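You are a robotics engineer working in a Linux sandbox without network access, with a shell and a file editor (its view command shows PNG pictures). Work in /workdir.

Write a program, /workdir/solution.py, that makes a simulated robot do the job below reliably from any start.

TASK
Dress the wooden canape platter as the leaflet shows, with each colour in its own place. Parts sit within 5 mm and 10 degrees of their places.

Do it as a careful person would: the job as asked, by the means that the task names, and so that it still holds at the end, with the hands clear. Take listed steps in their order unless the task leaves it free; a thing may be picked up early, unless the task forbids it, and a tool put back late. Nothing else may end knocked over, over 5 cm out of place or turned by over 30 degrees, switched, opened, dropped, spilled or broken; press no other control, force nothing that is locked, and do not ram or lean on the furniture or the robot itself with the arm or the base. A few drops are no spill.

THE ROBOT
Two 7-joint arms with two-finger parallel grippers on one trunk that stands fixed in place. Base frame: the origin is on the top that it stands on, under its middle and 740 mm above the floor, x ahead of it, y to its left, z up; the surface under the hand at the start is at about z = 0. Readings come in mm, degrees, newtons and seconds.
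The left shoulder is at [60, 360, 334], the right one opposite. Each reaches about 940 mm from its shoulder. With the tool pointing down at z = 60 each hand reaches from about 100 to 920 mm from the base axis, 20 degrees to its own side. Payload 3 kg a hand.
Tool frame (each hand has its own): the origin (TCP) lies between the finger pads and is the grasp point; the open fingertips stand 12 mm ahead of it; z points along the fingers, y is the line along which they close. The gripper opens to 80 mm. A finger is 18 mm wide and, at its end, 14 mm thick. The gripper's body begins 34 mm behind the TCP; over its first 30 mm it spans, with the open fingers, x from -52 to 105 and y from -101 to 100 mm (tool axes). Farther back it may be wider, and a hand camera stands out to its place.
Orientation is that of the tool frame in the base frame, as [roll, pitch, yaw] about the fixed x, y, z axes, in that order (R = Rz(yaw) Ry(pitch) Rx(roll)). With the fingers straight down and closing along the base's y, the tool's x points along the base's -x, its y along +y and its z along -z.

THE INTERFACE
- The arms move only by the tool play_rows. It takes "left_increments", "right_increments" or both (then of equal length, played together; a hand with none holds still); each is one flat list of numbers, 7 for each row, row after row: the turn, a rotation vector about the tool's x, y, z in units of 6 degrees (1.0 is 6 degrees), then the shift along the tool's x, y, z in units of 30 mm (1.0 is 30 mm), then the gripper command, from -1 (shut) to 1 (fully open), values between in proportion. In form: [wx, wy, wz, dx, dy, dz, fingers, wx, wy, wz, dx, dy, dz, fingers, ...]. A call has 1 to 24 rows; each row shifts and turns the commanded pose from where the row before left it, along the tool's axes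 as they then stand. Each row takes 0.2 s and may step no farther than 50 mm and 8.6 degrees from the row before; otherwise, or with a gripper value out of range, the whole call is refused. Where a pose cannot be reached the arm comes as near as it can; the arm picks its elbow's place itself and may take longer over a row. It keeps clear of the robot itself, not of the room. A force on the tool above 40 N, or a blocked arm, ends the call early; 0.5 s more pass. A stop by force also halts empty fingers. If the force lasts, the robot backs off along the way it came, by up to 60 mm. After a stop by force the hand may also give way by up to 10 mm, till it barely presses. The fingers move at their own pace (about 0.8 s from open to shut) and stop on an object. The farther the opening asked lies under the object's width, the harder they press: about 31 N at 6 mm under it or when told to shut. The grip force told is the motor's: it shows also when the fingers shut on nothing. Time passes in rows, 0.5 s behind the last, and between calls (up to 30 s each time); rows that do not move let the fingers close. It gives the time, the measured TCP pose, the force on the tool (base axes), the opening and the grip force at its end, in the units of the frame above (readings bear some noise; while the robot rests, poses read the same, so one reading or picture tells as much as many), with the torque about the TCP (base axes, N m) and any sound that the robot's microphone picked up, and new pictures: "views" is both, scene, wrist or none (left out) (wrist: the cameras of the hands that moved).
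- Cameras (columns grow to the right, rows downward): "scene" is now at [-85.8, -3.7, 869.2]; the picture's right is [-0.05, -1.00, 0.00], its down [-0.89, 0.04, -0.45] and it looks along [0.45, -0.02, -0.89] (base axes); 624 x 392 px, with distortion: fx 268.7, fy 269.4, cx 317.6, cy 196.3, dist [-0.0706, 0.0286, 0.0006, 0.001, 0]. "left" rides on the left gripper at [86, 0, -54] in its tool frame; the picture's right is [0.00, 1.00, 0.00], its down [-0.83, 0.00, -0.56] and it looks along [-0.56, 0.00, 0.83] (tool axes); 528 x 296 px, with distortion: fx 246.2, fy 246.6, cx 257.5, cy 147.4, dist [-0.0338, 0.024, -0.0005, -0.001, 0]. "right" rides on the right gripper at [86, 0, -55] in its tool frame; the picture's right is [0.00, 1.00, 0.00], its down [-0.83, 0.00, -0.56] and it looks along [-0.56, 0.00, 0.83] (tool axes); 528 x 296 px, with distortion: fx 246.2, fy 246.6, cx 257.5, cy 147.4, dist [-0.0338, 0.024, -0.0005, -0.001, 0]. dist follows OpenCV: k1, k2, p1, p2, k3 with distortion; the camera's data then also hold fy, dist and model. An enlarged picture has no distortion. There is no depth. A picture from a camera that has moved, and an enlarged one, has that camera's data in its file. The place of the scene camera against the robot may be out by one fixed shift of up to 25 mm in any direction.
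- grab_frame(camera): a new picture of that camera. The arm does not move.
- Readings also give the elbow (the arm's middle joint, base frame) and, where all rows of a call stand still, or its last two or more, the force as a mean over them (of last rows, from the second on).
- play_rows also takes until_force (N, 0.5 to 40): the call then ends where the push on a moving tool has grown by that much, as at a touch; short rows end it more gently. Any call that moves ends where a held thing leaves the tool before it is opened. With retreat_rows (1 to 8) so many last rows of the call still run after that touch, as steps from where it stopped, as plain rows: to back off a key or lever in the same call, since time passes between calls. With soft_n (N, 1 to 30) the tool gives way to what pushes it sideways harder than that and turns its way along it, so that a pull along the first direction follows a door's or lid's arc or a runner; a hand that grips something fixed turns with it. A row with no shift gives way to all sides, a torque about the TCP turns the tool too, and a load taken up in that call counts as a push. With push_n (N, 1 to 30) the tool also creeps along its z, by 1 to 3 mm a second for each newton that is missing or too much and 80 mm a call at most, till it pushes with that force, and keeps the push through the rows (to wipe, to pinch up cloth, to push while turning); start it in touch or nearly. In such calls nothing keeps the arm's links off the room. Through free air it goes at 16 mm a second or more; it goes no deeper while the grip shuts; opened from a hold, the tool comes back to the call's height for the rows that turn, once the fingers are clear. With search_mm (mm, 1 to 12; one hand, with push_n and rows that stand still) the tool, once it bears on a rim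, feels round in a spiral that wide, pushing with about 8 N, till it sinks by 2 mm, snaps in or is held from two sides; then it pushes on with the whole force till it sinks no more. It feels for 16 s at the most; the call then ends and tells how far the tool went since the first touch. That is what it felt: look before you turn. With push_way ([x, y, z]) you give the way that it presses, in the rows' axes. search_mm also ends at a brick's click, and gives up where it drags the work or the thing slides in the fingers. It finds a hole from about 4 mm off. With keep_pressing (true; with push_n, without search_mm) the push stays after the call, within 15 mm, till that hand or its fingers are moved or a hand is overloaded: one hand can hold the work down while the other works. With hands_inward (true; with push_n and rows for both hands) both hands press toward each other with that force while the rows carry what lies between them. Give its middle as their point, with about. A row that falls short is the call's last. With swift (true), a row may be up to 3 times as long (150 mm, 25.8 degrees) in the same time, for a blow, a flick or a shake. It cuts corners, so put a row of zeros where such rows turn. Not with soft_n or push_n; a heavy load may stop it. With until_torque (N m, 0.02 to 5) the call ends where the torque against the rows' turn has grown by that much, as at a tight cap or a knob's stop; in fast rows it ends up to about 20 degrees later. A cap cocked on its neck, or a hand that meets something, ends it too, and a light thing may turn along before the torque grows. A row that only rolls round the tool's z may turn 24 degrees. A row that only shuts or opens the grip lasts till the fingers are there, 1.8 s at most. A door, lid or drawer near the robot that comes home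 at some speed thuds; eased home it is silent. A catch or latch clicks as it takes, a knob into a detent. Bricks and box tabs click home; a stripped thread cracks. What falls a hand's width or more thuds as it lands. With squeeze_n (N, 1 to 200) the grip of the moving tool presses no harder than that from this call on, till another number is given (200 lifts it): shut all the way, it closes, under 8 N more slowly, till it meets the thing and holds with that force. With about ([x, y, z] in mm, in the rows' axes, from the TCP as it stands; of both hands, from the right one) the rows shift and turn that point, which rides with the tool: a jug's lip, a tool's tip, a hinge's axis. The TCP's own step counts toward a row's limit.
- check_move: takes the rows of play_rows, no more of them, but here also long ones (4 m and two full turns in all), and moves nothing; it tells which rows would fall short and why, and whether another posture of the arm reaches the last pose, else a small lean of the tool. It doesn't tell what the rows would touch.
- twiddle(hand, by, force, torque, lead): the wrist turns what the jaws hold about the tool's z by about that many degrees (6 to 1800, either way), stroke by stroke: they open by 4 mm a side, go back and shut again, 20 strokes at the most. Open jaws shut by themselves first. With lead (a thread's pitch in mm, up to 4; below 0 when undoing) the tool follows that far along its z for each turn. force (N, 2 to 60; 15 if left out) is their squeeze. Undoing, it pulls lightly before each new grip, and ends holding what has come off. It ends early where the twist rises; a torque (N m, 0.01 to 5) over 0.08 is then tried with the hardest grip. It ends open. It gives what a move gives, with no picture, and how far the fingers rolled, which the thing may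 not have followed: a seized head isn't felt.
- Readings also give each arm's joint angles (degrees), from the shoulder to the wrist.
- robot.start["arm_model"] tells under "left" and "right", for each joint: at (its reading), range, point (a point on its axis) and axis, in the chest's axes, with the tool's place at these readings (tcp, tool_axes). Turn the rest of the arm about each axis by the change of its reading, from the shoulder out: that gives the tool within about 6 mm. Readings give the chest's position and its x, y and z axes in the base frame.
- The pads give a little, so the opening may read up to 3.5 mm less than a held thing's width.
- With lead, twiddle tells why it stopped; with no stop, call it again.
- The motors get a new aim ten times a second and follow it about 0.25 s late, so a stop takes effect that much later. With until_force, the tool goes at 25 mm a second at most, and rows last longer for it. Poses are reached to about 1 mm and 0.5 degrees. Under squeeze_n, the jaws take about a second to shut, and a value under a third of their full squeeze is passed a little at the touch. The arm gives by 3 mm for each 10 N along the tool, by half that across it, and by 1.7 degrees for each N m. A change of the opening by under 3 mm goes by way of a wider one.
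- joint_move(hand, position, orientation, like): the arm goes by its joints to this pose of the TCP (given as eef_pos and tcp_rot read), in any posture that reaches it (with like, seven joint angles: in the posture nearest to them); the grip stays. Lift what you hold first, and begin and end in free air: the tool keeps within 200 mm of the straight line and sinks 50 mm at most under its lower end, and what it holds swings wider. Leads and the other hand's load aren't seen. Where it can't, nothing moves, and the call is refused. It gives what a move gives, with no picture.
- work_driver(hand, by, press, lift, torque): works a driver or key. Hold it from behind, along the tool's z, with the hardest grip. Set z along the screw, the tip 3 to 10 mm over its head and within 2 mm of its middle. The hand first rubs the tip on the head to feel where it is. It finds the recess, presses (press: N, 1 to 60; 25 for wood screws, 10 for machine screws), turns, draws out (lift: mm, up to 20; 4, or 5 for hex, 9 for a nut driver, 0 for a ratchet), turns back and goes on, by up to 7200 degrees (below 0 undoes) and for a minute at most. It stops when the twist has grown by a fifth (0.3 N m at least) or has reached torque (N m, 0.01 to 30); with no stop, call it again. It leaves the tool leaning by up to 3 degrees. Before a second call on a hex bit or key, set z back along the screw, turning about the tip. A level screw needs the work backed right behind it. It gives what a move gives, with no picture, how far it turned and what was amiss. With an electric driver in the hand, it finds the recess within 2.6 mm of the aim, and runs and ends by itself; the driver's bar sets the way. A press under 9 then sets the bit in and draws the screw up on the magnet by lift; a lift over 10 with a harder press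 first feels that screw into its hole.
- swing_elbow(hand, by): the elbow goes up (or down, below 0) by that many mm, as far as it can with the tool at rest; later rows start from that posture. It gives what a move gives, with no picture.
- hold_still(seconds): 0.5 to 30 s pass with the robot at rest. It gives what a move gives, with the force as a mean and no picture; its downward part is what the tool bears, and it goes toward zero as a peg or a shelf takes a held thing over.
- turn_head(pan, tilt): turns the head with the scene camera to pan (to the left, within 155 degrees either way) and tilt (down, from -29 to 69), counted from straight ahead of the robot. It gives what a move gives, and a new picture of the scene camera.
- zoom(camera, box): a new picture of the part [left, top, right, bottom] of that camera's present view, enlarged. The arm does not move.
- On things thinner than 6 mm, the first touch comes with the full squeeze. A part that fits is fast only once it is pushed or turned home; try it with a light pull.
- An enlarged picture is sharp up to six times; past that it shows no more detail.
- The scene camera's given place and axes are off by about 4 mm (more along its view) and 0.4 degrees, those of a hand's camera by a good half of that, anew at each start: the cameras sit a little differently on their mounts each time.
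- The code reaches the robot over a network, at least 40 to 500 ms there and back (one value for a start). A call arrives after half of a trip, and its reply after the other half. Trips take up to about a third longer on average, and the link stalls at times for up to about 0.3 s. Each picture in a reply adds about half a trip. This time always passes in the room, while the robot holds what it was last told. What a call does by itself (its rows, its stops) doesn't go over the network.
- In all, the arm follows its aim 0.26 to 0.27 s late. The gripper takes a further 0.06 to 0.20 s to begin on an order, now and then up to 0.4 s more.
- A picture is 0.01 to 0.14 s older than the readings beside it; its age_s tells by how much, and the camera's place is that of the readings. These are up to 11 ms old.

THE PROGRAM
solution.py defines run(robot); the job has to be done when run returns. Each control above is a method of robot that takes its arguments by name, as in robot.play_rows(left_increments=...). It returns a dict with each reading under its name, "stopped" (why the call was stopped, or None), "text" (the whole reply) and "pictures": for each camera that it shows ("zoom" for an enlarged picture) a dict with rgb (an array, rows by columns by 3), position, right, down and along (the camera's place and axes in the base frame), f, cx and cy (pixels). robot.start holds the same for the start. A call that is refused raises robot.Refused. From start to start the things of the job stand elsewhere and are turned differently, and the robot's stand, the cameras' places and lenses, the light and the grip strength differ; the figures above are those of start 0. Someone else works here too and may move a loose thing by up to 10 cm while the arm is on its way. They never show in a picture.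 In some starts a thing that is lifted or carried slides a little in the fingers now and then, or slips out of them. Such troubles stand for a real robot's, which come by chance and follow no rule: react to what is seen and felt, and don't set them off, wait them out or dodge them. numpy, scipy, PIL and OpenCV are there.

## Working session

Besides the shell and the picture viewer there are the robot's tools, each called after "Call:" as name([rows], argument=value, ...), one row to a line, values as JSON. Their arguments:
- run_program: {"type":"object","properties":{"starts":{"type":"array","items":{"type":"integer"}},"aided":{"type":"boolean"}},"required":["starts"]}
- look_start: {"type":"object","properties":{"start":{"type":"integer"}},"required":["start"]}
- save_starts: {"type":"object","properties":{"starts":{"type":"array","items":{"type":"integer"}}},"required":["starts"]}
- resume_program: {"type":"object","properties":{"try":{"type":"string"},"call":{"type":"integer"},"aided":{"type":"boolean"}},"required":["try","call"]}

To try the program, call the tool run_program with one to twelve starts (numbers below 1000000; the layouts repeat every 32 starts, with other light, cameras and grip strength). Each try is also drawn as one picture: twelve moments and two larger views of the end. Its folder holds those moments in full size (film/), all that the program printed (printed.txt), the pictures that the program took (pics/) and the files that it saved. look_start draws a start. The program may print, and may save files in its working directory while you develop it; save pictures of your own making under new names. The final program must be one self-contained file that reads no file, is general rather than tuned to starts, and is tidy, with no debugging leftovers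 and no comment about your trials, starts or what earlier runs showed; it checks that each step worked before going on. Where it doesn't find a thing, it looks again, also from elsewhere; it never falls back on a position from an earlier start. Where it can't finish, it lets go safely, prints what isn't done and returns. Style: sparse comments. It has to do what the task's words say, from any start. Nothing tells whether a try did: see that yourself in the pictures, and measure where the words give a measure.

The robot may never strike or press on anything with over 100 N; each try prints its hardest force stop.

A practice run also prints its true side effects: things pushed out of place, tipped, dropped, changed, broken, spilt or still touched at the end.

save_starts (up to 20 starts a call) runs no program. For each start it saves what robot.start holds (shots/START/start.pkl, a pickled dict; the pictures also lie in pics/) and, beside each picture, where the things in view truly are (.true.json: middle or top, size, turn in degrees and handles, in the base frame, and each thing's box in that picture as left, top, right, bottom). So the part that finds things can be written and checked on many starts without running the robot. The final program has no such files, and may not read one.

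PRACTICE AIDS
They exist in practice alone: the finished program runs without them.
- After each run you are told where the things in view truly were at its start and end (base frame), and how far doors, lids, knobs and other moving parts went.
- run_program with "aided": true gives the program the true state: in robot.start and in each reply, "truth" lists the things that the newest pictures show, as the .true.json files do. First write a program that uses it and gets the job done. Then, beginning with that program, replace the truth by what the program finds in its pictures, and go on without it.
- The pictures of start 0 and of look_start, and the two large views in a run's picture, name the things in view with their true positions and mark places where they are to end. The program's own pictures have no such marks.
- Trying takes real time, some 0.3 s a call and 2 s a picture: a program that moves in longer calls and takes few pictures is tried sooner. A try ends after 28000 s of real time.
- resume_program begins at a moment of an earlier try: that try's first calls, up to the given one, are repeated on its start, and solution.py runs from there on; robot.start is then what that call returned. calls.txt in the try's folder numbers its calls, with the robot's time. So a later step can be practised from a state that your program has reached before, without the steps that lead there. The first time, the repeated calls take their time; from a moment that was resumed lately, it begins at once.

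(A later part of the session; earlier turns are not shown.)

```bash
cd /workdir; cat src/e_find.py src/f_parts.py src/g_world.py
```

```text
# ---------------------------------------------------------------- finding the room and the platter

def pad_outline(shift, view):
    """The seams between the black pads and the white fingers, as seen by a camera that is out by shift."""
    seams = [np.linspace((8.75, s * (view.opening / 2 + 9.4), -3.5), (8.75, s * (view.opening / 2 + 9.4), 7.5), 10)
             for s in (-1, 1)]
    seams += [np.linspace((-6, s * (view.opening / 2 + 7.7), -6), (6, s * (view.opening / 2 + 7.7), -6), 10)
              for s in (-1, 1)]
    points, tangents = np.vstack(seams), np.repeat([(0, 0, 1), (1, 0, 0)], 20, 0)
    p, R = view.tool
    return [((points - shift) @ R.T + p, tangents @ R.T, (points * [1, 0.98, 1] - shift) @ R.T + p, "dark")]


def camera_mount(picture, tool, opening):
    """The camera's place on the tool: as stated, then corrected by where it sees the fingers."""
    axes = np.stack([picture[k] for k in ("right", "down", "along")], 1)
    position, axes = (picture["position"] - tool[0]) @ tool[1], tool[1].T @ axes
    view = View(picture, tool, opening, (position, axes), None)
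    view.open[:] = 1
    shift, (share,) = fit_outline([view], pad_outline, np.zeros(3), [5, 5, 5], [14, 8, 3, 2])
    return position + shift * (share > 0.7), axes


class Grid:
    """Cells of the table top."""

    def __init__(self, low, high, step):
        self.low, self.step = np.array(low[:2], float), step
        xs, ys = (np.arange(low[k], high[k], step) for k in (0, 1))
        self.points = lattice(xs, ys, [0]).reshape(len(xs), len(ys), 3)

    def look_up(self, values, points):
        return read(values, ((points[..., :2] - self.low) / self.step)[..., ::-1])

    def mean(self, values, offsets):
        """For each cell, the mean of the values at these offsets from it."""
        cells = (offsets[:, :2] / self.step).round().astype(int)
        reach = np.abs(cells).max()
        kernel = np.zeros((2 * reach + 1,) * 2, np.float32)
        np.add.at(kernel, tuple(cells.T + reach), 1 / len(cells))
        return cv2.filter2D(values.astype(np.float32), -1, kernel, borderType=cv2.BORDER_CONSTANT)


def find_walls(views):
    """x of the wall behind the table and y of the wall to its right."""
    grid = Grid((100, -1500), (1100, 1000), 4)
    wood = np.max([v.at(v.like("table") * v.open, grid.points) for v in views], 0) > 0.5
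    labels = ndimage.label(ndimage.binary_opening(wood, iterations=2))[0]
    wood = (np.bincount(labels.ravel())[labels] > 1500) & (labels > 0)
    return grid.points[wood.sum(1) > 20][-1, 0, 0], grid.points[:, wood.sum(0) > 30][0, 0, 1]


def leaflet_outline(leaflet, view):
    across = np.linspace(-195, 195, 16)[:, None] * [0, 1, 0]
    rising = np.linspace(10, 130, 8)[:, None] * LEAFLET_SLOPE
    points = np.vstack([across, rising + [0, LEAFLET_HALF, 0], rising - [0, LEAFLET_HALF, 0]])
    outward = np.repeat([(-1, 0, 0), (0, 1, 0), (0, -1, 0)], [16, 8, 8], 0)
    tangents = np.repeat([(0, 1, 0), LEAFLET_SLOPE], 16, 0)
    R, origin = turn("z", leaflet[2]), [leaflet[0], leaflet[1], 0]
    points, outward = points @ R.T + origin, outward @ R.T
    faces_away = ((view.position - points) * outward).sum(1) < 0
    faces_away[:16] = True
    return [(points, tangents @ R.T * faces_away[:, None], points + outward, "dark")]


def find_leaflets(views, back, right):
    """The two leaflets that stand before the back wall, from right to left."""
    places = lattice(back - np.arange(160, 270, 6), right + np.arange(300, 1700, 6), [0])
    layers = [(v, v.like("table") * v.open, v.like("paper") * v.open) for v in views]
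    yaws, scores = np.arange(-9, 10, 3), []
    for yaw in yaws:
        (points, _, out, _), = leaflet_outline((0, 0, yaw), views[0])
        inner, outer = (places[:, None] + points + k * (out - points) for k in (-5, 7))
        scores.append(np.max([v.at(paper, inner) * v.at(wood, outer) for v, wood, paper in layers], 0).mean(1))
    scores, leaflets = np.array(scores), []
    for _ in range(2):
        j, k = np.unravel_index(scores.argmax(), scores.shape)
        leaflets.append(fit_outline(views, leaflet_outline, [*places[k, :2], yaws[j]], [10, 10, 3], [4, 2, 2])[0])
        scores[:, np.abs(places[:, 1] - places[k, 1]) < 2.2 * LEAFLET_HALF] = 0
    return sorted(leaflets, key=lambda leaflet: leaflet[1])


def platter_outline(platter, view):
    """The ridge's holes and those upper edges that stand out against the table."""
    R = turn("z", platter[2])
    eye = (view.position - [platter[0], platter[1], 0]) @ R
    points = [[x, HOLE, RIDGE] + 8.3 * ring(10) for x in COLUMNS]
    outward, shown = [ring(10)] * 4, [np.ones(10)] * 4
    ridge_hides_back = (eye[1] - 62) * (RIDGE - DECK) < -8 * (eye[2] - RIDGE)
    edges = [((-135, -70, DECK), (135, -70, DECK), 16, (0, -1, 0), True),
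             ((-135, 70, DECK), (135, 70, DECK), 12, (0, 1, 0), not ridge_hides_back),
             ((-125, 62, RIDGE), (125, 62, RIDGE), 12, (0, 1, 0), ridge_hides_back)]
    edges += [((150 * s, -55, DECK), (150 * s, 10, DECK), 8, (s, 0, 0), True) for s in (-1, 1)]
    for first, last, count, normal, free in edges:
        points.append(np.linspace(first, last, count))
        outward.append(np.tile(normal, (count, 1)))
        shown.append(np.full(count, free and (eye - first) @ normal < 10))
    points, outward = on_platter(platter, np.vstack(points)), np.vstack(outward) @ R.T
    return [(points, np.cross(UP, outward) * np.concatenate(shown)[:, None], points - outward, "dark")]


def contrast(views, outline, yaw, places):
    """For each place, how well an outline that is dark inside shows there."""
    total = 0
    for view in views:
        (points, tangents, inward, _), = outline((*places.mean(0)[:2], yaw), view)
        points, inward = points[tangents.any(1)] - places.mean(0), (inward - points)[tangents.any(1)]
        light = np.where(view.open > 0, view.colour[..., 2] + 10, np.float32(-FAR))
        inner, outer = (view.at(light, places[:, None] + points + k * inward) for k in (5, -5))
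        total = total + (ramp(outer / np.maximum(inner, 1), 1.05, 1.5) * (inner > 5)).sum(1)
    return total


def platter_shows(view, platter):
    """Whether the picture has the platter's edges where they are expected."""
    (points, tangents, inward, _), = platter_outline(platter, view)
    inner, outer = (points + k * (inward - points) for k in (4, -4))
    seen = tangents.any(1) & view.sees(inner) & view.sees(outer)
    light = view.raw[..., 2] + 10
    return seen.sum() > 5 and ramp(view.at(light, outer[seen]) / view.at(light, inner[seen]), 1.05, 1.35).mean() > 0.55


def find_platter(views, low, high):
    """The platter's (x, y, yaw) within these bounds, and how well it fits."""
    grid = Grid(np.subtract(low, 180), np.add(high, 180), 4)
    dark, seen = np.sum([[v.at(layer, grid.points + 25 * UP) for layer in (v.like("dark") * v.open, v.open)] for v in views], 0)
    cells = lattice(np.arange(-168, 169, 4), np.arange(-88, 89, 4), [0])
    depth = Block([-150, -70, -FAR], [150, 70, FAR]).distance(cells)
    allowed = ((grid.points[..., :2] >= low) & (grid.points[..., :2] <= high)).all(-1)
    blobs = []
    for yaw in range(0, 180, 4):
        inside, around = (grid.mean(dark / np.maximum(seen, 1), cells[mask] @ turn("z", yaw).T)
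                          for mask in (depth < -2, depth > 6))
        score = (inside - 0.5 * around) * allowed
        blobs.append((score.max(), *grid.points.reshape(-1, 3)[score.argmax(), :2], yaw))
    _, x, y, rough = max(blobs)
    places = lattice(np.arange(-60, 61, 4), np.arange(-28, 29, 4), [0]) @ turn("z", rough).T + [x, y, 0]
    yaws = rough + lattice([-180, 0], np.arange(-10, 11, 2)).sum(1)
    scores = np.array([contrast(views, platter_outline, yaw, places) for yaw in yaws])
    j, k = np.unravel_index(scores.argmax(), scores.shape)
    platter, shares = fit_outline(views, platter_outline, [*places[k, :2], yaws[j]], [10, 10, 3], [5, 3, 2])
    return platter, shares.max()


# ---------------------------------------------------------------- finding the parts

SHARP = 620  # parts are told apart up to this far from a camera


def part_outline(part, view):
    heights, radii = part.profile.T
    frame = swing(UP, part.axis)
    eye = (view.position - part.foot) @ frame
    slopes = np.diff(radii) / np.diff(heights)
    # A face shows where the cosine of its bearing from the eye exceeds its limit; first and last are the ends.
    limits = np.r_[FAR * np.sign(eye[2] - heights[0]),
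                   (radii[:-1] + slopes * (eye[2] - heights[:-1])) / max(length(eye[:2]), 1e-3),
                   FAR * np.sign(heights[-1] - eye[2])]
    toward, points, tangents = unit(eye * [1, 1, 0]), [], []
    for j, (height, radius) in enumerate(part.profile):
        out = ring(int(6 + radius))
        points.append(out * radius + height * UP)
        tangents.append(np.cross(UP, out) * ((out @ toward > limits[j]) != (out @ toward > limits[j + 1]))[:, None])
    for j, (slope, limit) in enumerate(zip(slopes, limits[1:])):
        count = int(1 + (heights[j + 1] - heights[j]) / 5)
        rise = (heights[j + 1] - heights[j]) * (np.arange(count)[:, None] + 0.5) / count
        cosine = np.clip(limit, -1, 1)
        for side in (-1, 1):
            out = toward * cosine + side * np.sqrt(1 - cosine ** 2) * np.cross(UP, toward)
            points.append(out * (radii[j] + slope * rise) + (heights[j] + rise) * UP)
            tangents.append(np.tile((UP + slope * out) * (abs(limit) < 1), (count, 1)))
    points = np.vstack(points) @ frame.T + part.foot
    return [(points, np.vstack(tangents) @ frame.T * (points[:, 2:] > part.hidden_under), part.middle, part.kind)]


def fit_part(views, guess, slack, spans, axes=None):
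    """The part's place from its outline; slack is for shifts along the axes and swings about their y and across it."""
    if axes is None:
        axes = turn("z", np.degrees(np.arctan2(guess.axis[1], guess.axis[0])))
    side = unit(axes[:, 1] - (axes[:, 1] @ guess.axis) * guess.axis)
    swings = np.stack([np.cross(guess.axis, side), side])

    def part(x):
        axis = unit(guess.axis + np.radians(x[3:]) @ swings)
        return replace(guess, foot=guess.middle + axes @ x[:3] - axis * guess.profile[-1, 0] / 2, axis=axis)

    x, shares = fit_outline(views, lambda x, view: part_outline(part(x), view), np.zeros(5), slack, spans)
    score = shares.min() ** (3 if guess.shape == "ball" else 1)
    return replace(part(x), score=score, seen_from=length(views[-1].position - guess.middle))


def roughness(view):
    """A function that tells, for points over the table, how much of an edge the picture has there."""
    edges = np.hypot(*np.gradient(cv2.GaussianBlur(np.log(view.raw[..., 2] + 20), (0, 0), 1)))
    rough = 6 * ramp(cv2.dilate(edges, np.ones((3, 3))), 0.02, 0.1) * view.open
    return lambda points: view.at(rough, points * [1, 1, 0] + 8 * UP)


def disc(inner, outer):
    cells = lattice(np.arange(-outer, outer + 1), np.arange(-outer, outer + 1), [0])
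    return cells[(length(cells) >= inner) & (length(cells) <= outer)]


def peaks(grid, score, least, apart):
    top = (score > least) & (score == ndimage.maximum_filter(score, int(2 * apart / grid.step) + 1))
    return grid.points[top][np.argsort(-score[top])][:6]


def cone_guesses(view, kind, filling):
    """Cones, lying or standing, that could have their filling on the ray through this point."""
    def on_ray(z):
        return filling + (view.position - filling) * (z - filling[2]) / (view.position[2] - filling[2])

    wafer, axes = view.like("tart"), np.cos(np.radians(10)) * ring(72) + np.sin(np.radians(10)) * UP
    stem = on_ray(18) - axes[:, None] * np.arange(18, 70, 4)[:, None]
    cover = view.at(cv2.blur(wafer, (3, 3)), stem).mean(1)
    best = ndimage.gaussian_filter1d(cover, 1.5, mode="wrap").argmax()
    lying = [Part(kind, on_ray(18) - 80 * axes[best], axes[best])] if cover[best] > 0.4 else []
    return lying + [Part(kind, on_ray(top - 10) - 80 * UP) for top in (94, 112)]


def fallen_guesses(part):
    """How else a cup or tart may rest where it seems to stand."""
    if part.shape == "tart":
        return [part.reversed()]
    centre = part.foot + part.width / 2 * UP
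    return [Part(part.kind, centre - axis * part.profile[-1, 0] / 2, axis) for axis in ring(12)[:6] if part.shape == "cup"]


def find_parts(view, grid, floor, tumbled, kinds=SHAPE):
    """The parts that a picture shows on the grid.

    floor tells the height of what they stand on; parts of the kinds in tumbled may have fallen over.
    """
    found, pixels = [], view.project(grid.points + 14 * UP)
    unknown = 1 - read(view.open, pixels)
    for kind in kinds:
        shape = SHAPE[kind]
        radius = {"tart": 24, "cup": 14, "ball": 11, "cone": 11}[shape]
        like = read(view.like(kind) * view.open, pixels)
        blob = grid.mean(like, disc(0, int(0.85 * radius)))
        around = grid.mean(like + (kind == "mozzarella") * unknown, disc(radius + 5, radius + 11))
        for point in peaks(grid, blob - around, 0.55 if kind == "mozzarella" else 0.25, radius):
            point = point + 14 * UP
            if shape == "cone":
                guesses = cone_guesses(view, kind, point)
            else:
                ground = floor(point)
                point = point + (view.position - point) * (ground - 2) / (view.position[2] - 14)
                guesses = [Part(kind, np.r_[point[:2], ground])]
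            span = max(3.0, 1500 / length(point - view.position))
            others = fallen_guesses(guesses[0]) if kind in tumbled else []
            fits = [fit_part([view], guess, [8, 8, 2] + ([4, 8] if abs(guess.axis[2]) < 0.8 else [0.5, 0.5]), [span, 2, 2])
                    for guess in guesses + others]
            found.append(max(fits, key=lambda part: part.score - 0.1 * (part.lying and shape != "cone")))
    kept = []
    for part in sorted(found, key=lambda part: -part.score):
        if part.score > 0.45 and all(other.distance(part.middle) > 5 for other in kept):
            kept.append(part)
    return kept


# ---------------------------------------------------------------- what stands in the way

TRAY_FLOOR, TRAY, CLUTTER = 4, 12, 42  # the heights of a tray's floor and rim, and of whatever else stands about
STAND = [Block([-105, y - 105, -FAR], [45, y + 105, 140]) for y in (-360, 360)]
STAND += [Column(60, y, radius, top) for y in (-360, 360) for radius, top in ((99, 150), (75, 334))]
STAND += [Column(-25, 0, 78, 40), Block([-95, -32, -FAR], [62, 32, 120]), Block([-120, -45, -FAR], [0, 45, FAR])]
STAND_HULLS = [balls([-100, 60], [y - 95, y + 95], [0, 60], 0) for y in (-360, 360)]
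STAND_HULLS += [np.r_[balls([60], [y], [0], 76), balls([60], [y], [160, 260, 334], 66)] for y in (-360, 360)]
STAND_HULLS += [balls([-60], [0], np.arange(0, 900, 60), 36), balls([-60, 35], [0], [100], 30)]


class World:
    def __init__(self, back, right, leaflets, platter):
        self.back, self.right, self.leaflets, self.platter = back, right, leaflets, platter
        self.loose, self.blocked, self.tumbled = [], [], set()
        self.steps = [[Slot(kind, (x, y, z), rim) for x, kind in zip(COLUMNS, kinds)] for y, z, rim, kinds in STEPS]
        self.slots = sum(self.steps, [])
        self.grid = Grid((back - 900, right), (back, right + 1300), 4)
        self.wood = self.from_tray = self.from_clutter = np.zeros(self.grid.points.shape[:2], np.float32)
        self.doubt = np.full(self.wood.shape, FAR)

    def place(self, slot):
        return Part(slot.kind, on_platter(self.platter, slot.local), hidden_under=slot.rim)

    def stacks(self):
        """For each place on the platter, its uppermost filled slot and the slot that comes next; None where there is none."""
        for place in dict.fromkeys(slot.local[:2] for slot in self.slots):
            stack = [None] + [slot for slot in self.slots if slot.local[:2] == place] + [None]
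            count = sum(slot.filled for slot in stack[1:-1])
            yield stack[count], stack[count + 1]

    @property
    def placed(self):
        return [self.place(slot) for slot in self.slots if slot.filled]

    def lacking(self):
        """The kinds of which fewer parts are known than are still needed."""
        needed = [slot.kind for slot in self.slots if not slot.filled]
        return {kind for kind in needed if needed.count(kind) > sum(part.kind == kind for part in self.loose)}

    def screens(self):
        return STAND + [leaflet_block(leaflet) for leaflet in self.leaflets]

    def hulls(self):
        """The tall things that block the view, each as a few balls."""
        corners = [np.array([0, side * LEAFLET_HALF, 0]) + edge * step for side in (-1, 1)
                   for edge in (296 * LEAFLET_SLOPE, np.array([193, 0, 0])) for step in np.linspace(0, 1, 5)]
        return STAND_HULLS + [np.c_[on_platter(leaflet, corners), np.zeros(len(corners))] for leaflet in self.leaflets]

    def ground(self, point):
        """The height of the platter, tray or table at a point."""
        if platter_blocks(self.platter)[0].distance(point * [1, 1, 0]) < -5:
            return DECK
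        return TRAY_FLOOR if self.grid.look_up(self.from_tray, point) < 0 else 0

    def floor(self, point):
        """The height at which a part's foot would stand there."""
        for top, upcoming in self.stacks():
            if top and upcoming and length((self.place(top).foot - point)[:2]) < 18:
                return upcoming.local[2]
        return min(self.ground(point) + 0.5, DECK - 2)

    def take_stock(self, view):
        """Bring the loose parts up to date with what this picture shows."""
        grid = Grid(np.maximum(view.position[:2] - 520, self.grid.low),
                    np.minimum(view.position[:2] + 520, self.grid.points[-1, -1, :2]), 2.5)
        whole, view = view, view.without(self.placed)
        found = [part for part in find_parts(view, grid, self.floor, self.tumbled)
                 if part.seen_from < SHARP and all(screen.distance(part.middle) > 0 for screen in self.screens())]
        for old in [part for part in self.loose if part.shape == "cup" and part.lying]:  # its outline hides which end is open
            found = [new.reversed() if new.kind == old.kind and new.lying and new.axis @ old.axis < 0 else new for new in found]
        for old in list(self.loose):
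            near = length(old.middle - view.position) < max(1.2 * old.seen_from, 380)
            twins = [new for new in found if new.kind == old.kind and old.distance(new.middle) < 10]
            if near and view.sees(old.balls()[:, None, :3] + (6 if twins else 20) * ring(6)).all():
                self.loose.remove(old)
            else:
                found = [new for new in found if new not in twins]
        self.loose += found
        if self.placed and (lost := self.lacking() - {"tart"}):
            for part in find_parts(whole, grid, self.floor, self.tumbled, lost):
                known = [other for other in self.loose + self.placed if other.kind == part.kind]
                if part.score > 0.6 and part.seen_from < 400 and all(other.distance(part.middle) > 12 for other in known):
                    self.loose.append(part)
        self.note_table(view)

    def note_table(self, view):
        """Map the bare table; each cell keeps what the steepest and nearest recent picture showed."""
        view, cells = view.without(self.loose + self.placed), self.grid.points
        doubt = 0.02 * length(cells - view.position) + 30 * length((cells - view.position)[..., :2]) / view.position[2]
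        better = view.sees(cells) & (doubt < self.doubt)
        self.wood = np.where(better, view.at(view.like("table"), cells), self.wood)
        under = np.zeros_like(better)
        for part in self.loose:
            near = length(cells - part.middle) < 90
            under[near] |= part.distance(cells[near] + part.middle[2] * UP) < 6
        self.doubt = np.where(under, FAR, np.where(better, doubt, self.doubt + 0.3))
        covered = (self.wood < 0.5) & ~under & (platter_blocks(self.platter)[0].distance(cells) > 8)
        known, trays = self.doubt < FAR, np.zeros_like(covered)
        for yaw in range(0, 90, 5):
            square = lattice(*[np.arange(-64, 65, 2)] * 2, [0]) @ turn("z", yaw)
            bare, taken = (self.grid.mean(known & mask, square) for mask in (~covered, covered))
            trays |= self.grid.mean((bare < 0.012) & (taken > 0.35) & (self.grid.mean(known | under, square) > 0.7), square) > 1e-4
        clutter = ndimage.binary_opening(covered & ~trays, np.ones((3, 3)))
        self.from_tray, self.from_clutter = (
            (ndimage.distance_transform_edt(~mask) * self.grid.step - 2).astype(np.float32) for mask in (trays, clutter))

    def from_low(self, points, plan, height):
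        return np.hypot(self.grid.look_up(plan, points), np.maximum(points[..., 2] - height, 0))

    def room(self, centres, radii, among=None, floor=True):
        """How far each ball is from the nearest thing; those marked among may go down into trays and clutter."""
        x, y, z = np.moveaxis(centres, -1, 0)
        nearest = np.minimum(np.minimum(z if floor else FAR, self.back - x), y - self.right)
        other_job = Block([self.back - 600, self.leaflets[1][1] - 140, -FAR], [FAR, FAR, 150])
        for thing in self.screens() + [other_job]:
            nearest = np.minimum(nearest, thing.distance(centres))
        down = z - radii < 150
        if down.any():
            points = centres[down]
            gaps = np.minimum(self.from_low(points, self.from_tray, TRAY), self.from_low(points, self.from_clutter, CLUTTER))
            if among is not None:
                gaps[np.broadcast_to(among, down.shape)[down]] = FAR
            for thing in platter_blocks(self.platter):
                gaps = np.minimum(gaps, thing.distance(points))
            sizes = np.broadcast_to(radii, down.shape)[down]
            for part in self.loose + self.placed:
                near = length(points - part.middle) - sizes < 80
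                if near.any():
                    gaps[near] = np.minimum(gaps[near], part.distance(points[near]))
            nearest[down] = np.minimum(nearest[down], gaps)
        return nearest - radii
```

```bash
cd /workdir; cat src/h_plan.py src/h_q_grasp.py
```

```text
# ---------------------------------------------------------------- planning one arm's moves

class Planner:
    """Postures and ways for one arm, while the other stands still in the posture idle."""

    def __init__(self, world, arm, other, idle):
        self.world, self.arm, self.random = world, arm, np.random.default_rng()
        (p,), (R,) = other.pose(idle)
        self.idle = np.r_[other.body(idle)[0], [p + R @ [20, 0, -70]]], np.r_[other.radii, 130]

    def hand_room(self, p, R, opening, held=None, among=False):
        """The hand's least clearance at each pose; among lets the fingers down into trays and clutter."""
        local = np.vstack([PALM + [0, 0, 0, 1.5], fingers(opening)] + ([held.balls()] if held else []))
        among = (np.arange(len(local)) >= len(PALM)) & among
        return self.world.room(carried(local[:, :3], p, R), local[:, 3], among).min(1)

    def arm_room(self, q):
        """The links' least clearance, and the hand's from the robot, less a margin."""
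        body, (p, R) = self.arm.body(q), self.arm.pose(q)
        coarse = np.vstack([PALM[26:], balls([0], [-45, 45], [-8], 22)])
        hand = carried(coarse[:, :3], p, R)
        centres, radii = np.concatenate([body, hand], 1), np.r_[self.arm.radii, coarse[:, 3]]
        apart = length(centres[:, :, None] - self.idle[0]) - radii[:, None] - self.idle[1]
        rooms = [self.world.room(body[:, 4:], self.arm.radii[4:]).min(1), apart.min((1, 2)) - 20,
                 self.arm.own_room(body, hand, coarse[:, 3])]
        return np.min(rooms, 0) - 10

    def strain(self, q):
        """How awkward each posture is; infinite at a joint's limit."""
        spare = np.minimum(q - self.arm.low - [35, 45, 20, 12, 0, 0, 0], self.arm.high - [35, 0, 20, 0, 0, 0, 0] - q)
        twist = ((q[:, [0, 2, 4]] / [130, 100, 100]) ** 2).sum(1)
        return np.where(spare.min(1) > 4, 2 * np.exp(-spare / 10).sum(1) + twist, np.inf)

    def postures(self, p, R, near, tries=3, rise=0):
        """The best posture for each tool pose and its cost; it must be able to rise from there."""
        count, arm = len(p), self.arm
        seeds = self.random.normal([0, 15, 0, 120, 0, 55, 0], [50, 35, 60, 15, 60, 25, 0], (tries, count, 7))
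        seeds[0] = [0, 15, 0, 120, 0, 55, 0]
        bearing = np.degrees(np.arctan2(p[:, 1] - arm.points[0, 1], p[:, 0] - arm.points[0, 0]))
        seeds[..., 0] += np.sign(arm.axes[0, 2]) * bearing - seeds[..., 2] * 0.6
        seeds, p, R = seeds.reshape(-1, 7), np.tile(p, (tries, 1)), np.tile(R, (tries, 1, 1))
        left = arm.pose(seeds)[1].transpose(0, 2, 1) @ R
        roll = np.degrees(np.arctan2(left[:, 1, 0] - left[:, 0, 1], left[:, 0, 0] + left[:, 1, 1]))
        middle = (arm.low[6] + arm.high[6]) / 2
        seeds[:, 6] = (np.sign(arm.axes[6] @ arm.tool[:, 2]) * roll - middle + 180) % 360 - 180 + middle
        q, reached = arm.solve(p, R, np.clip(seeds, arm.low + 5, arm.high - 5), rounds=22, ease=0.25)
        cost = np.where(reached, self.strain(q) + length(q - near) / 150, np.inf)
        for lift in {0, rise}:
            good = np.isfinite(cost)
            if good.any():
                there, reached = arm.solve(p[good] + lift * UP, R[good], q[good], rounds=4)
                room = self.arm_room(there)
                usable = reached & (room > 0) & np.isfinite(self.strain(there)) & (np.abs(there - q[good]).max(1) < 30)
                cost[good] += np.where(usable, np.exp(-room / 15), np.inf)
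        best = cost.reshape(tries, count).argmin(0) * count + np.arange(count)
        return q[best], cost[best]

    def way(self, start, goal, opening, held):
        """Postures that lead from start to goal in straight joint moves, or None."""
        def room(q):
            return np.minimum(self.arm_room(q) + 8, self.hand_room(*self.arm.pose(q), opening, held))

        def free(q):
            needed = np.minimum(at_ends[0] - 2 + length(q - start) / 3, at_ends[1] - 2 + length(q - goal) / 3)
            return room(q) >= np.minimum(needed, 15)

        def passable(a, b):
            return free(np.linspace(a, b, int(length(b - a) / 2.5) + 2)).all()

        ends = np.array([start, goal])
        at_ends = room(ends)
        if passable(start, goal):
            return [goal]
        both = np.vstack([ends, ends, ends, ends, ends.mean(0), ends.mean(0)])
        p, R = self.arm.pose(both)
        raised = self.arm.solve(p + np.array([40, 40, 100, 100, 200, 200, 350, 350, 80, 200])[:, None] * UP, R, both, 10)[0]
        for spread in (15, 35, 60):
            blend = self.random.random((80, 1))
            extra = raised[2] * blend + raised[3] * (1 - blend) + self.random.normal(0, spread, (80, 7))
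            nodes = np.clip(np.vstack([raised, PARKED, extra]), self.arm.low + 4, self.arm.high - 4)
            nodes = np.vstack([ends, nodes[free(nodes) & np.isfinite(self.strain(nodes))]])
            spans, known = length(nodes[:, None] - nodes) + 20, set()
            for _ in range(120):
                total, before = dijkstra(spans, indices=0, return_predecessors=True)
                if np.isinf(total[1]):
                    break
                chain = [1]
                while chain[-1]:
                    chain.append(before[chain[-1]])
                for a, b in zip(chain, chain[1:]):
                    if (a, b) not in known and not passable(nodes[a], nodes[b]):
                        spans[a, b] = spans[b, a] = 0
                        break
                    known.add((a, b))
                else:
                    return list(nodes[chain[-2::-1]])
        return None

    def looks(self, target, distance, mount, near, wanted=None, tries=2):
        """Postures, best first, in which the camera has the target in sight; more of wanted in view is better."""
        frames, costs = [], []
        for lean in (0, 15, 30, 45):
            for bearing in self.random.uniform(0, 60) + np.arange(0, 360, 60 if lean else 360):
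                for roll in range(0, 360, 30):
                    frames.append(Rotation.from_rotvec(heading(bearing) * lean, degrees=True).as_matrix() @ turn("z", roll) @ DOWN)
                    costs.append((lean / 22) ** 2)
        frames, costs = np.array(frames), np.array(costs)
        eyes = target - frames @ unit(np.array([0, -0.12, 1])) * distance
        R = frames @ mount[1].T
        p = eyes - R @ mount[0]
        rays = target + (eyes - target)[:, None] * np.linspace(0.04, 0.9, 20)[:, None]
        hidden = np.min([screen.distance(rays).min(1) for screen in self.world.screens()], 0) < 5
        keep = np.flatnonzero(~hidden & (self.hand_room(p, R, 80) > 20))
        if not len(keep):
            return []
        q, cost = self.postures(p[keep], R[keep], near, tries)
        shade = length(rays[keep, :, None] - self.arm.body(q)[:, None]) - self.arm.radii
        idle = length(rays[keep, :, None] - self.idle[0]) - self.idle[1]
        cost += costs[keep] + np.where(np.minimum(shade.min((1, 2)), idle.min((1, 2))) > 10, 0, np.inf)
        if wanted is not None:
            x, y, z = np.einsum("nki,nij->jnk", wanted - eyes[keep, None], frames[keep])
            covered = ((np.abs(x) < z) & (y > -0.57 * z) & (y < 0.3 * z) & (x * x + y * y + z * z < SHARP ** 2)).sum(1)
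            cost -= 8 * covered / max(covered.max(), 1)
        return [(cost[k], q[k]) for k in np.argsort(cost)[:4] if np.isfinite(cost[k])]


# ---------------------------------------------------------------- planning a pick and a set-down

HOVER = 65
PAD = 3  # the middle of the pads lies this far ahead of the TCP
TURNS = turn("z", np.arange(0, 360, 10)[:, None])
DETOUR = 14  # the cost of putting a part aside and taking it up anew
DOUBTFUL = 40  # the cost of a pose in which the fingers will probably land on something
FREE = 15  # a cone that can be taken up at this cost needs no more strokes
SADDLE = 30  # the opening at which the pads' edges rest on both slopes of a lying cone
STROKES = ((40, 0), (-40, 0), (18, 0), (-18, 0), (0, 12), (0, -12))  # how far each slides a cone, and turns it


@dataclass(order=True)
class Hold:
    """How the fingers take a part: the tool's tilt from its axis, and where the middle of the pads lies."""
    cost: float
    tilt: float
    height: float
    shift: float = 0
    skew: float = 0

    def steady(self, part):
        """Whether the part can go from these fingers straight into its place."""
        if part.shape == "cone":
            return abs(self.skew) < 10
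        return not part.lying and not (part.shape == "tart" and (self.shift or self.tilt > 45))


@dataclass
class Stop:
    """A pose down among the things, and the posture that hovers over it."""
    cost: float
    p: np.ndarray
    R: np.ndarray
    opening: float
    hover: np.ndarray
    direct: bool = True


def holds(part):
    """The ways to hold a part, best first."""
    if part.shape == "cone":
        if not part.lying:
            return [Hold(abs(tilt) / 20, tilt, 64) for tilt in (0, 15, -15, -30, 35, -45, 50)]
        return sorted(Hold(abs(abs(tilt) - 55) / 30 + (tilt > 0) + abs(height - 56) / 7 + abs(skew) / 4,
                           tilt, height, 3 * np.sign(tilt) * (abs(tilt) > 70), skew)
                      for tilt in (-50, -35, 35, 50, 65, 80, 95, -80) for height in (56, 48, 62)
                      for skew in (0, 9, -9, 25, -25, 45, -45) if height == 56 or abs(skew) < 10)
    if part.lying:  # the tool leans so that it can right the part by leaning the other way
        fallen = angle(part.axis, UP)
        return sorted(Hold(cost, lean - np.sign(lean) * fallen, part.profile[-1, 0] / 2)
                      for cost, lean in ((0, 48), (1, 40), (1, -28), (3, 28), (4, -18), (6, 14), (9, -1), (9, 1)))
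    lowest, found = {"tart": 7, "cup": 14, "ball": 6}[part.shape], []
    for tilt in (0, 14, -14, -26, 28, 42, -31, 53):
        sine, cosine = np.sin(np.radians(tilt)), np.cos(np.radians(tilt))
        for shift in (0, 4, -4, 7, -7):
            under = min((9 - shift * sine) / cosine, (9 + shift * cosine * np.sign(sine)) / max(abs(sine), 0.1))
            found.append(Hold((tilt / 22) ** 2 + 0.6 * abs(shift), tilt, lowest + under, shift))
    return sorted(found)


def grips(part, hold):
    """The tool's poses for one hold, from every side that lets it point down."""
    frames = swing(UP, part.axis) @ TURNS
    R = frames @ turn("yx", [hold.tilt, hold.skew]) @ DOWN
    p = part.foot + hold.height * part.axis + hold.shift * frames[:, :, 0] - PAD * R[:, :, 2]
    steep = (R[:, 2, 2] < -0.55) & (np.abs(R[:, 2, 1]) < 0.36)
    p, R = p[steep], R[steep]
    tips = carried(lattice([-9, 9], [-part.width / 2 - 12, part.width / 2 + 12], [12]), p, R)
    return p + np.maximum(max(part.bottom, 0) + 2.5 - tips[..., 2].min(1), 0)[:, None] * UP, R


def saddles(cone, slide, roll):
    """Poses in which the pads straddle a lying cone's widest part, with the way to go from each, and its price."""
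    along = unit(cone.axis * [1, 1, 0])
    across = np.cross(UP, along) * np.sign(roll)
    side, tilt, lead = lattice([-90, 90], [0, 14, -14, 26], [6, 2] if roll else [0, 4, -4]).T
    R = turn("yz", np.c_[tilt, np.degrees(np.arctan2(along[1], along[0])) + side]) @ DOWN
    edge = R[:, :, 0] * (np.sign(R[:, :, 0] @ across)[:, None] if roll else 1)
    p = cone.foot + 65 * cone.axis - 22.5 * R[:, :, 2] - lead[:, None] * edge
    way = slide * along + abs(np.sign(roll)) * (lead[:, None] + 6) * (across + edge)
    return p, R, way, (tilt / 14) ** 2 + np.abs(lead - 6 * bool(roll)) / 3


def stroked(cone, slide, roll):
    """A lying cone after it has slid along itself, or rolled about its apex."""
    R, apex = turn("z", roll), cone.foot - 13.5 * cone.axis
    return cone.moved(R, apex - R @ apex + slide * unit(cone.axis * [1, 1, 0]))


def in_tool(part, p, R):
    return part.moved(R.T, -R.T @ p)


class Handler(Planner):
    def cramp(self, p, R, opening):
        """The cost of the straight way down to each pose; infinite where the hand would touch something."""
        cost = np.zeros(len(p))
        for was, axes in self.world.blocked:
            alike = (length(p - was) < 20) & (np.abs(R[:, :, 1] @ axes[:, 1]) > 0.96) & (R[:, :, 2] @ axes[:, 2] > 0.98)
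            cost += DOUBTFUL * alike
        corner = p + R @ [-52, 0, -34]  # the robot keeps this corner of the gripper well away from the arms' feet
        tight = np.where(np.hypot(corner[:, 0] - 60, np.abs(corner[:, 1]) - 360) > 102, 0, np.inf)
        for lift in (0, 7, 20, 35, 50):
            free = np.isfinite(tight)
            room = self.hand_room(p[free] + lift * UP, R[free], opening, among=True)
            tight[free] = np.maximum(tight[free], np.where(room > 0.5, 5 * np.exp(-room / 4) * (lift > 0), np.inf))
        local = fingers(opening)
        room = self.world.from_low(carried(local[:, :3], p, R), self.world.from_clutter, CLUTTER) - local[:, 3]
        return cost + tight + 3 * ramp(room.min(1), 8, 2) + DOUBTFUL * ramp(room, 1, -3).max(1)

    def best_stop(self, p, R, openings, costs, near):
        free = np.flatnonzero(np.isfinite(costs))
        if not len(free):
            return None
        q, cost = self.postures(p[free], R[free], near, tries=max(3, 24 // len(free)), rise=HOVER)
        cost += costs[free]
        k, j = cost.argmin(), free[cost.argmin()]
        if np.isinf(cost[k]):
            return None
        hover = self.arm.solve(p[j:j + 1] + HOVER * UP, R[j:j + 1], q[k:k + 1], 8)[0][0]
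        return Stop(cost[k], p[j], R[j], openings[j], hover)

    def pick_up(self, part, hold, near, rough=None):
        """The best pose for one hold; rough tells how uneven the ground looks at given points."""
        p, R = grips(part, hold)
        openings = np.minimum(part.width + np.array([24, 15, 9]) + 0.7 * abs(hold.skew), 80)
        costs = np.array([self.cramp(p, R, opening) for opening in openings]) + 10 * R[:, 2, 1] ** 2
        for cost, opening in zip(costs, openings if rough and len(p) else ()):
            across = opening / 2 + np.array([0, 5, 10, 15])
            cost += rough(carried(lattice([-9, -3, 3, 9], np.r_[across, -across], [12]), p, R)).mean(1)
        return self.best_stop(p, R, openings[costs.argmin(0)], costs.min(0), near)

    def set_down(self, held, R, middle, near):
        """The best pose, turned from R in plan, that puts the held part's middle there or as little above as can be."""
        R, opening = TURNS @ R, held.width + 11
        p, costs = middle - R @ held.middle, np.full(len(R), np.inf)
        tips = carried(lattice([-9, 9], [-opening / 2 - 14, opening / 2 + 14], [12]), p, R)
        least = max(self.world.ground(middle) + 1.5 - tips[..., 2].min(), 0)
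        for drop in least + np.array([0, 1, 2, 3.5]):
            left = np.isinf(costs)
            p[left, 2] = (middle - R[left] @ held.middle)[:, 2] + drop
            costs[left] = self.cramp(p[left], R[left], opening) + (drop / 2) ** 2
        return self.best_stop(p, R, np.full(len(R), opening), costs, near)

    def transfer(self, part, target, near, rough=None):
        """The best stop for picking up a part that is meant for target, with the cost of the whole way; or None."""
        best = None
        for hold in holds(part):
            if best and hold.cost + 2.5 > best.cost:
                break
            first = self.pick_up(part, hold, near, rough)
            if first is None or (best and hold.cost + first.cost + 1 > best.cost):
                continue
            held = in_tool(part, first.p, first.R)
            second = hold.steady(part) and self.set_down(held, swing(held.axis, UP), target.middle, first.hover)
            first.direct = bool(second) and second.cost < DETOUR
            first.cost += hold.cost + (second.cost if first.direct else DETOUR)
            if best is None or first.cost < best.cost:
                best = first
        return best

    def amid(self, loose):
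        """This planner in a world with other loose parts."""
        twin = copy(self)
        twin.world = copy(self.world)
        twin.world.loose = loose
        return twin

    def plain_cost(self, cone, near, limit=FREE):
        """What it costs to take up a lying cone in one of the plainer ways; infinite from the limit on."""
        plain = [hold for hold in holds(cone) if hold.height == 56 and abs(hold.tilt) in (50, 80) and abs(hold.skew) in (0, 25)]
        poses = [grips(cone, hold) for hold in plain]
        p, R = (np.concatenate(column) for column in zip(*poses))
        costs = self.cramp(p, R, 55) + np.repeat([hold.cost for hold in plain], [len(pose[0]) for pose in poses])
        stop = self.best_stop(p, R, np.zeros(len(p)), np.where(costs < limit, costs, np.inf), near)
        return stop.cost if stop and stop.cost < limit else np.inf

    def stroke(self, cone, near):
        """The first of the strokes that most easily free a lying cone: its stop and way, and the cone after it.

        None if the cone is free as it lies, or cannot be freed.
        """
        others = self.amid([part for part in self.world.loose if part is not cone])

        def room(part):
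            bulk = part.balls()
            return others.world.room(bulk[:, :3], bulk[:, 3], floor=False).min()

        queue, known, best = [(0, 0, cone, None)], set(), (np.inf, None)
        while queue and len(known) < 500 and queue[0][0] + 5 < best[0]:
            spent, _, part, first = heappop(queue)
            total = spent + others.plain_cost(part, near, min(FREE, best[0] - spent))
            if total < best[0]:
                if first is None:
                    return None
                best = total, first
            for move in STROKES:
                after = stroked(part, *move)
                key = tuple(np.r_[after.foot[:2] / 12, after.axis[:2] * 7].round())
                if key in known or room(after) < min(room(part) - 0.5, 4):
                    continue
                p, R, way, costs = saddles(part, *move)
                costs += np.maximum(others.cramp(p, R, SADDLE), others.cramp(p + way, R, SADDLE)) / 3
                begun = first
                if first is None and (stop := self.best_stop(p, R, np.full(len(p), SADDLE), costs, near)):
                    begun = stop, way[length(p - stop.p).argmin()], after
                if begun and np.isfinite(costs.min()):
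                    known.add(key)
                    heappush(queue, (spent + 2.5 + costs.min() / 2, len(known), after, begun))
        return best[1]

    def aside(self, held, R, near):
        """A stop that puts the held part on bare table, well clear of everything and not far from the platter.

        The tool leans as in R, or as nearly so as the table lets it.
        """
        world, spots, hand = self.world, self.world.grid.points[::3, ::3].reshape(-1, 3), np.vstack([PALM, fingers(60)])
        ease = Rotation.from_rotvec(3 * unit(np.cross(R[:, 2], -UP)), degrees=True).as_matrix()
        while R[2, 2] > -0.9 and (hand[:, :3] @ R[2] - hand[:, 3]).min() < held.moved(R, np.zeros(3)).bottom + 1:
            R = ease @ R
        part = held.moved(R, np.zeros(3))
        clear, tall = (np.minimum(world.room(spots + z * UP, 0, floor=False), most) for z, most in ((12, 90), (130, 170)))
        worth = clear + 0.4 * tall - 0.12 * length(spots - [*world.platter[:2], 0]) - 0.2 * np.maximum(240 - spots[:, 0], 0)
        worth[clear < length(part.middle - part.foot) + 22] = -FAR
        for _ in range(8):
            k = worth.argmax()
            stop = worth[k] > -FAR and self.set_down(held, R, spots[k] + (part.middle[2] - part.bottom) * UP, near)
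            if stop:
                return stop
            worth[length(spots - spots[k]) < 70] = -FAR
        raise Trouble("there is no free spot on the table")
```

```bash
cd /workdir; cat src/i_hand.py src/j_job.py src/z_dev.py
```

```text
# ---------------------------------------------------------------- moving and looking

PARKED = np.array([0.0, -34, 0, 109, 0, 120, 0])
SQUEEZE = 10


class Trouble(Exception):
    """A step did not work out."""


class NoWay(Trouble):
    """The arm cannot get there; nothing has happened."""


class Slipped(Trouble):
    def __init__(self, text, place):
        super().__init__(text)
        self.place = place * [1, 1, 0]


class Link:
    """The robot and its latest readings."""

    def __init__(self, robot):
        self.robot, self.state = robot, robot.start

    def call(self, control, **arguments):
        try:
            self.state = getattr(self.robot, control)(**arguments)
        except self.robot.Refused as refusal:
            raise NoWay(f"{control} was refused: {refusal}") from None
        return self.state["stopped"]


class Hand:
    def __init__(self, link, name):
        self.link, self.name, self.arm = link, name, Arm(link.state, name)
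        self.grip, self.held, self.taken, self.tint = 80.0, None, None, None
        self.mount = camera_mount(link.state["pictures"][name], self.pose, self.opening)

    @property
    def pose(self):
        angles = self.link.state[f"{self.name}_tcp_rot"]
        return np.array(self.link.state[f"{self.name}_eef_pos"]), turn("xyz", angles)

    @property
    def joints(self):
        return np.array(self.link.state[f"{self.name}_joint angles"])

    @property
    def opening(self):
        return self.link.state[f"{self.name}_opening"]

    @property
    def parked(self):
        return length(self.pose[0] - self.arm.pose(PARKED)[0][0]) < 15

    @property
    def load(self):
        """The held part in the base frame."""
        p, R = self.pose
        return self.held.moved(R, p)

    def move(self, control, **arguments):
        stopped = self.link.call(control, **arguments)
        if self.held and (self.opening < 10 or "left the tool" in (stopped or "")):
            kind, self.held = self.held.kind, None
            raise Slipped(f"the {kind} slipped out of the fingers", self.pose[0])
        return stopped

    def rows(self, rows, **options):
        flat = [float(value) for row in rows for value in (*row, self.grip / 40 - 1)]
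        return self.move("play_rows", **{f"{self.name}_increments": flat}, **options)

    def line(self, p, R=None, step=20, **options):
        """Move straight to a pose; tells why the move was stopped, if it was."""
        here, axes = self.pose
        spin = np.zeros(3) if R is None else Rotation.from_matrix(axes.T @ R).as_rotvec(degrees=True)
        count = int(min(max(length(p - here) / step, length(spin) / 5) + 1, 24))
        rows = []
        for _ in range(count):
            rows.append([*(spin / count / 6), *((p - here) @ axes / count / 30)])
            axes = axes @ Rotation.from_rotvec(spin / count, degrees=True).as_matrix()
        return self.rows(rows, **options)

    def rise(self, by, step=20):
        return self.line(self.pose[0] + by * UP, step=step)

    def set_fingers(self, opening):
        if abs(min(opening, 80) - self.grip) > 0.5:
            self.grip = min(opening, 80)
            self.rows([np.zeros(6)] * 2, squeeze_n=SQUEEZE)

    def joint_move(self, goal):
        """Go straight through joint space, in steps short enough to leave the robot no other way."""
        start = self.joints
        if np.abs(goal - start).max() < 0.3:
            return
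        for q in np.linspace(start, goal, int(np.abs((goal - start) / [40, 40, 50, 40, 70, 70, 120]).max()) + 2)[1:]:
            (p,), (R,) = self.arm.pose(q)
            stopped = self.move("joint_move", hand=self.name, position=p.tolist(), like=q.tolist(),
                                orientation=Rotation.from_matrix(R).as_euler("xyz", degrees=True).tolist())
            if stopped:
                raise Trouble(stopped)

    def view(self):
        picture = self.link.robot.grab_frame(camera=self.name)["pictures"][self.name]
        view = View(picture, self.pose, self.opening, self.mount, self.tint)
        if self.tint is None:
            self.tint = view.tint
        return view


# ---------------------------------------------------------------- getting about

class Scout:
    """Brings the hands and their cameras to where they are needed; one arm works while the other is parked."""

    def __init__(self, robot):
        self.link = Link(robot)
        self.hands = [Hand(self.link, name) for name in ("left", "right")]
        self.world = None

    def other(self, hand):
        return self.hands[1 - self.hands.index(hand)]

    def planner(self, hand):
        return Handler(self.world, hand.arm, self.other(hand).arm, PARKED)

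    def change_cost(self, hand):
        return 0 if self.other(hand).parked else 1.5

    def travel(self, hand, goal):
        other = self.other(hand)
        if goal is not PARKED and not other.parked:
            self.travel(other, PARKED)
        way = Planner(self.world, hand.arm, other.arm, other.joints).way(hand.joints, goal, hand.opening, hand.held)
        if way is None:
            raise NoWay("there is no free way")
        for q in way:
            hand.joint_move(q)

    def view(self, hand):
        """A picture of the table, less what the arms, the tall things and the held part hide of it."""
        view = hand.view()
        for solid in self.world.hulls():
            view.hide(solid)
        for each in self.hands:
            body = np.c_[each.arm.body(each.joints)[0], each.arm.radii + 5]
            for k in range(len(body) - (4 if each is hand else 1)):
                view.hide(body[k:k + 2])
        return view.without([hand.load] if hand.held else [])

    def look(self, target, distance, hands=None, wanted=None):
        """A picture of the target by whichever hand gets it most easily."""
        for tries, scale in ((2, 1), (6, 1.3), (6, 1.8)):
            options = [(cost + self.change_cost(hand), hand, q) for hand in hands or self.hands for cost, q
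                       in self.planner(hand).looks(target, distance * scale, hand.mount, hand.joints, wanted, tries)]
            for _, hand, q in sorted(options, key=lambda option: option[0])[:3]:
                try:
                    self.travel(hand, q)
                except NoWay:
                    continue
                if not hand.held:
                    hand.set_fingers(80)
                return self.view(hand)
        raise NoWay("no camera can be brought over that place")

    def take_in_room(self):
        for hand in self.hands:
            hand.set_fingers(80)
            hand.rise(max(480 - hand.pose[0][2], 0), step=35)
            hand.joint_move(PARKED)
        views = [hand.view() for hand in self.hands]
        back, right = find_walls(views)
        leaflets = find_leaflets(views, back, right)
        platter, _ = find_platter(views, (back - 640, right + 250), (leaflets[0][0] - 60, right + 950))
        self.world = world = World(back, right, leaflets, platter)
        for view in views:
            for solid in world.hulls():
                view.hide(solid)
            world.note_table(view)

    def locate_platter(self, hands=None):
        """Find the platter's place anew from above; tells how far it has moved, and gives the last picture."""
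        world, before = self.world, self.world.platter
        for reach, distance in ((130, 290), (300, 450), (500, 560)):
            corners = on_platter(world.platter, lattice(np.linspace(-150, 150, 7), [-70, 70], [DECK]))
            views = []
            for group in hands or [self.hands]:
                with suppress(NoWay):
                    views.append(self.look(corners.mean(0), distance, group, corners))
            if not views:
                continue
            bare = [view.without(world.loose + world.placed) for view in views]
            platter, shares = fit_outline(bare, platter_outline, world.platter, [5, 5, 2], [6, 3, 2])
            if shares.min() < 0.6 or not platter_shows(bare[-1], platter):
                platter, share = find_platter(views, world.platter[:2] - reach, world.platter[:2] + reach)
                note("platter found anew", platter, share, shares)
                if share < 0.5:
                    continue
            moved = length(on_platter(platter, [(-108, 0, 0), (108, 0, 0)]) - on_platter(before, [(-108, 0, 0), (108, 0, 0)])).max()
            note("platter", platter, shares, moved)
            if hands or moved > 2.5:
                world.platter = platter
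            for view in views:
                world.note_table(view)
            return moved, views[-1]
        raise Trouble("the platter is not to be found")

    def search(self, enough, around=None):
        """Look over the table until enough() holds: first around a given point, then the most hidden part."""
        world = self.world
        grid = Grid((world.back - 880, world.right + 30), (world.back - 30, world.right + 1250), 20)
        cells = grid.points + 12 * UP
        unseen = np.min([screen.distance(cells) for screen in world.screens()], 0) > 0
        likely = Block([world.back - 760, world.right + 110, -FAR], [FAR, world.right + 1080, FAR]).distance(cells) < 0
        weight = 0.15 + likely + (0 if around is None else 10 * (length(cells - around) < 200))
        while unseen.any() and not enough():
            crowd = ndimage.gaussian_filter(unseen * weight, 5, mode="constant") * unseen
            target = cells.reshape(-1, 3)[crowd.argmax()]
            with suppress(NoWay):
                view = self.look(target, 420, wanted=cells[unseen & (weight > 0.3 * crowd.max())])
                world.take_stock(view)
                in_sight = view.at(cv2.erode(view.open, np.ones((15, 15)), borderValue=0), cells) > 0.99
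                unseen &= ~(in_sight & (length(cells - view.position) < SHARP))
            unseen &= length(cells - target) > 50


import pickle, time, traceback
np.set_printoptions(precision=1, suppress=True, linewidth=200)
LOG, LINES, JOB, T0 = [], [], [], time.time()
KIND = {'tart shell': 'tart', 'beetroot cup': 'beetroot', 'cucumber cup': 'cucumber', 'mozzarella pearl': 'mozzarella', 'cherry tomato': 'tomato', 'salmon cone': 'salmon', 'avocado cone': 'avocado'}
_print = print
def log(*a):
    LINES.append(f"[{JOB[0].link.state['clock']:.0f}s v{len(LOG) - 1}] " + " ".join(str(x) for x in a) if JOB else str(a))
def print(*a):
    log("PRINT", *a); _print(*a)
def _dev_view(self):
    reply = self.link.robot.grab_frame(camera=self.name)
    picture = reply["pictures"][self.name]
    view = View(picture, self.pose, self.opening, self.mount, self.tint)
    if self.tint is None:
        self.tint = view.tint
    if LOG: LOG[-1]["open"] = np.packbits(LOG[-1].pop("view").open > 0)
    LOG.append(dict(pic={k: v for k, v in picture.items() if k != "rgb"}, hand=self.name, r={k: v for k, v in self.link.state.items() if k not in ("pictures", "arm_model")}, truth=reply.get("truth"), mount=self.mount, tint=self.tint, view=view, notes=[]))
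    return view
Hand.view = _dev_view
_call = Link.call
def _dev_call(self, control, **a):
    try:
        s = _call(self, control, **a)
    except Trouble as e:
        log("REFUSED", e); raise
    if time.time() - T0 > 3300: raise RuntimeError("dev time limit")
    if control == "joint_move":
        d = np.array(self.state[a["hand"] + "_joint angles"]) - a["like"]
        if np.abs(d).max() > 8 and abs(d[0] + d[2]) + np.abs(d[3:]).max() > 8: log("posture", a["hand"], np.round(a["like"]), np.round(d))
    if s and "as was asked" not in s: log("stopped", control, s[:150])
    if "short" in self.state["text"]: log("short", control, [l for l in self.state["text"].split("\n") if "short" in l][0][:200])
    return s
Link.call = _dev_call
_init = Job.__init__
def _dev_init(self, robot):
    _init(self, robot); JOB.append(self)
Job.__init__ = _dev_init
def _true(part):
    T = [t for t in LOG[-1]["truth"] or [] if KIND.get(t["name"]) == part.kind]
    if not T: return None
    t = min(T, key=lambda t: length(part.middle - t["centre"]))
    return t
def _cmp(part):
    t = _true(part)
    return "" if t is None or length(part.middle - t["centre"]) > 60 else f"err {part.middle - t['centre']} true tilt {t.get('tilt')} yaw {t.get('yaw')}"
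def _ty(part): return f"tilt {angle(part.axis, UP):.1f} yaw {np.degrees(np.arctan2(part.axis[1], part.axis[0])):.1f}"
def note(what, *a):
    if what in ("hover", "held", "placed"):
        part = a[0]; extra = ""
        LOG[-1]["notes"].append((what, part.kind, part.foot, part.axis))
        if what == "held":
            p, R = a[2].pose; prior = a[2].held.moved(R, p)
            LOG[-1]["notes"].append(("prior", part.kind, prior.foot, prior.axis))
            extra = f"| shift(tool) {(part.middle - prior.middle) @ R} prior {_ty(prior)} {_cmp(prior)[:24]} open {a[2].opening} s0 {a[3]:.2f}"
        if what == "placed": extra = f"| off {part.middle - a[2].middle}"
        log(what, part.kind, LOG[-1]["hand"], part.middle, _ty(part), f"score {part.score:.2f}", _cmp(part), extra)
    elif what == "stock":
        log("platter", a[0].platter, [(t["centre"], t["yaw"]) for e in LOG for t in e["truth"] or [] if "platter" in t["name"]][-1:])
        for p in a[0].loose: log("  stock", p.kind, p.middle, _ty(p), f"{p.score:.2f} {p.seen_from:.0f}")
    else:
        log(what, *a)
_run = run
def run(robot):
    t0 = time.time()
    try:
        _run(robot)
    except Exception:
        _print(traceback.format_exc()[-700:]); log(traceback.format_exc())
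    finally:
        log("real", round(time.time() - t0), "cpu", round(time.process_time()), "MB", __import__("resource").getrusage(0).ru_maxrss // 1024)
        open("log.txt", "w").write("\n".join(LINES) + "\n")
        LOG[-1]["open"] = np.packbits(LOG[-1].pop("view").open > 0)
        w = JOB[0].world
        pickle.dump(dict(log=LOG, room=(w.back, w.right, w.leaflets, w.platter), wood=w.wood, trays=w.from_tray, clutter=w.from_clutter), open("out.pkl", "wb"))
```

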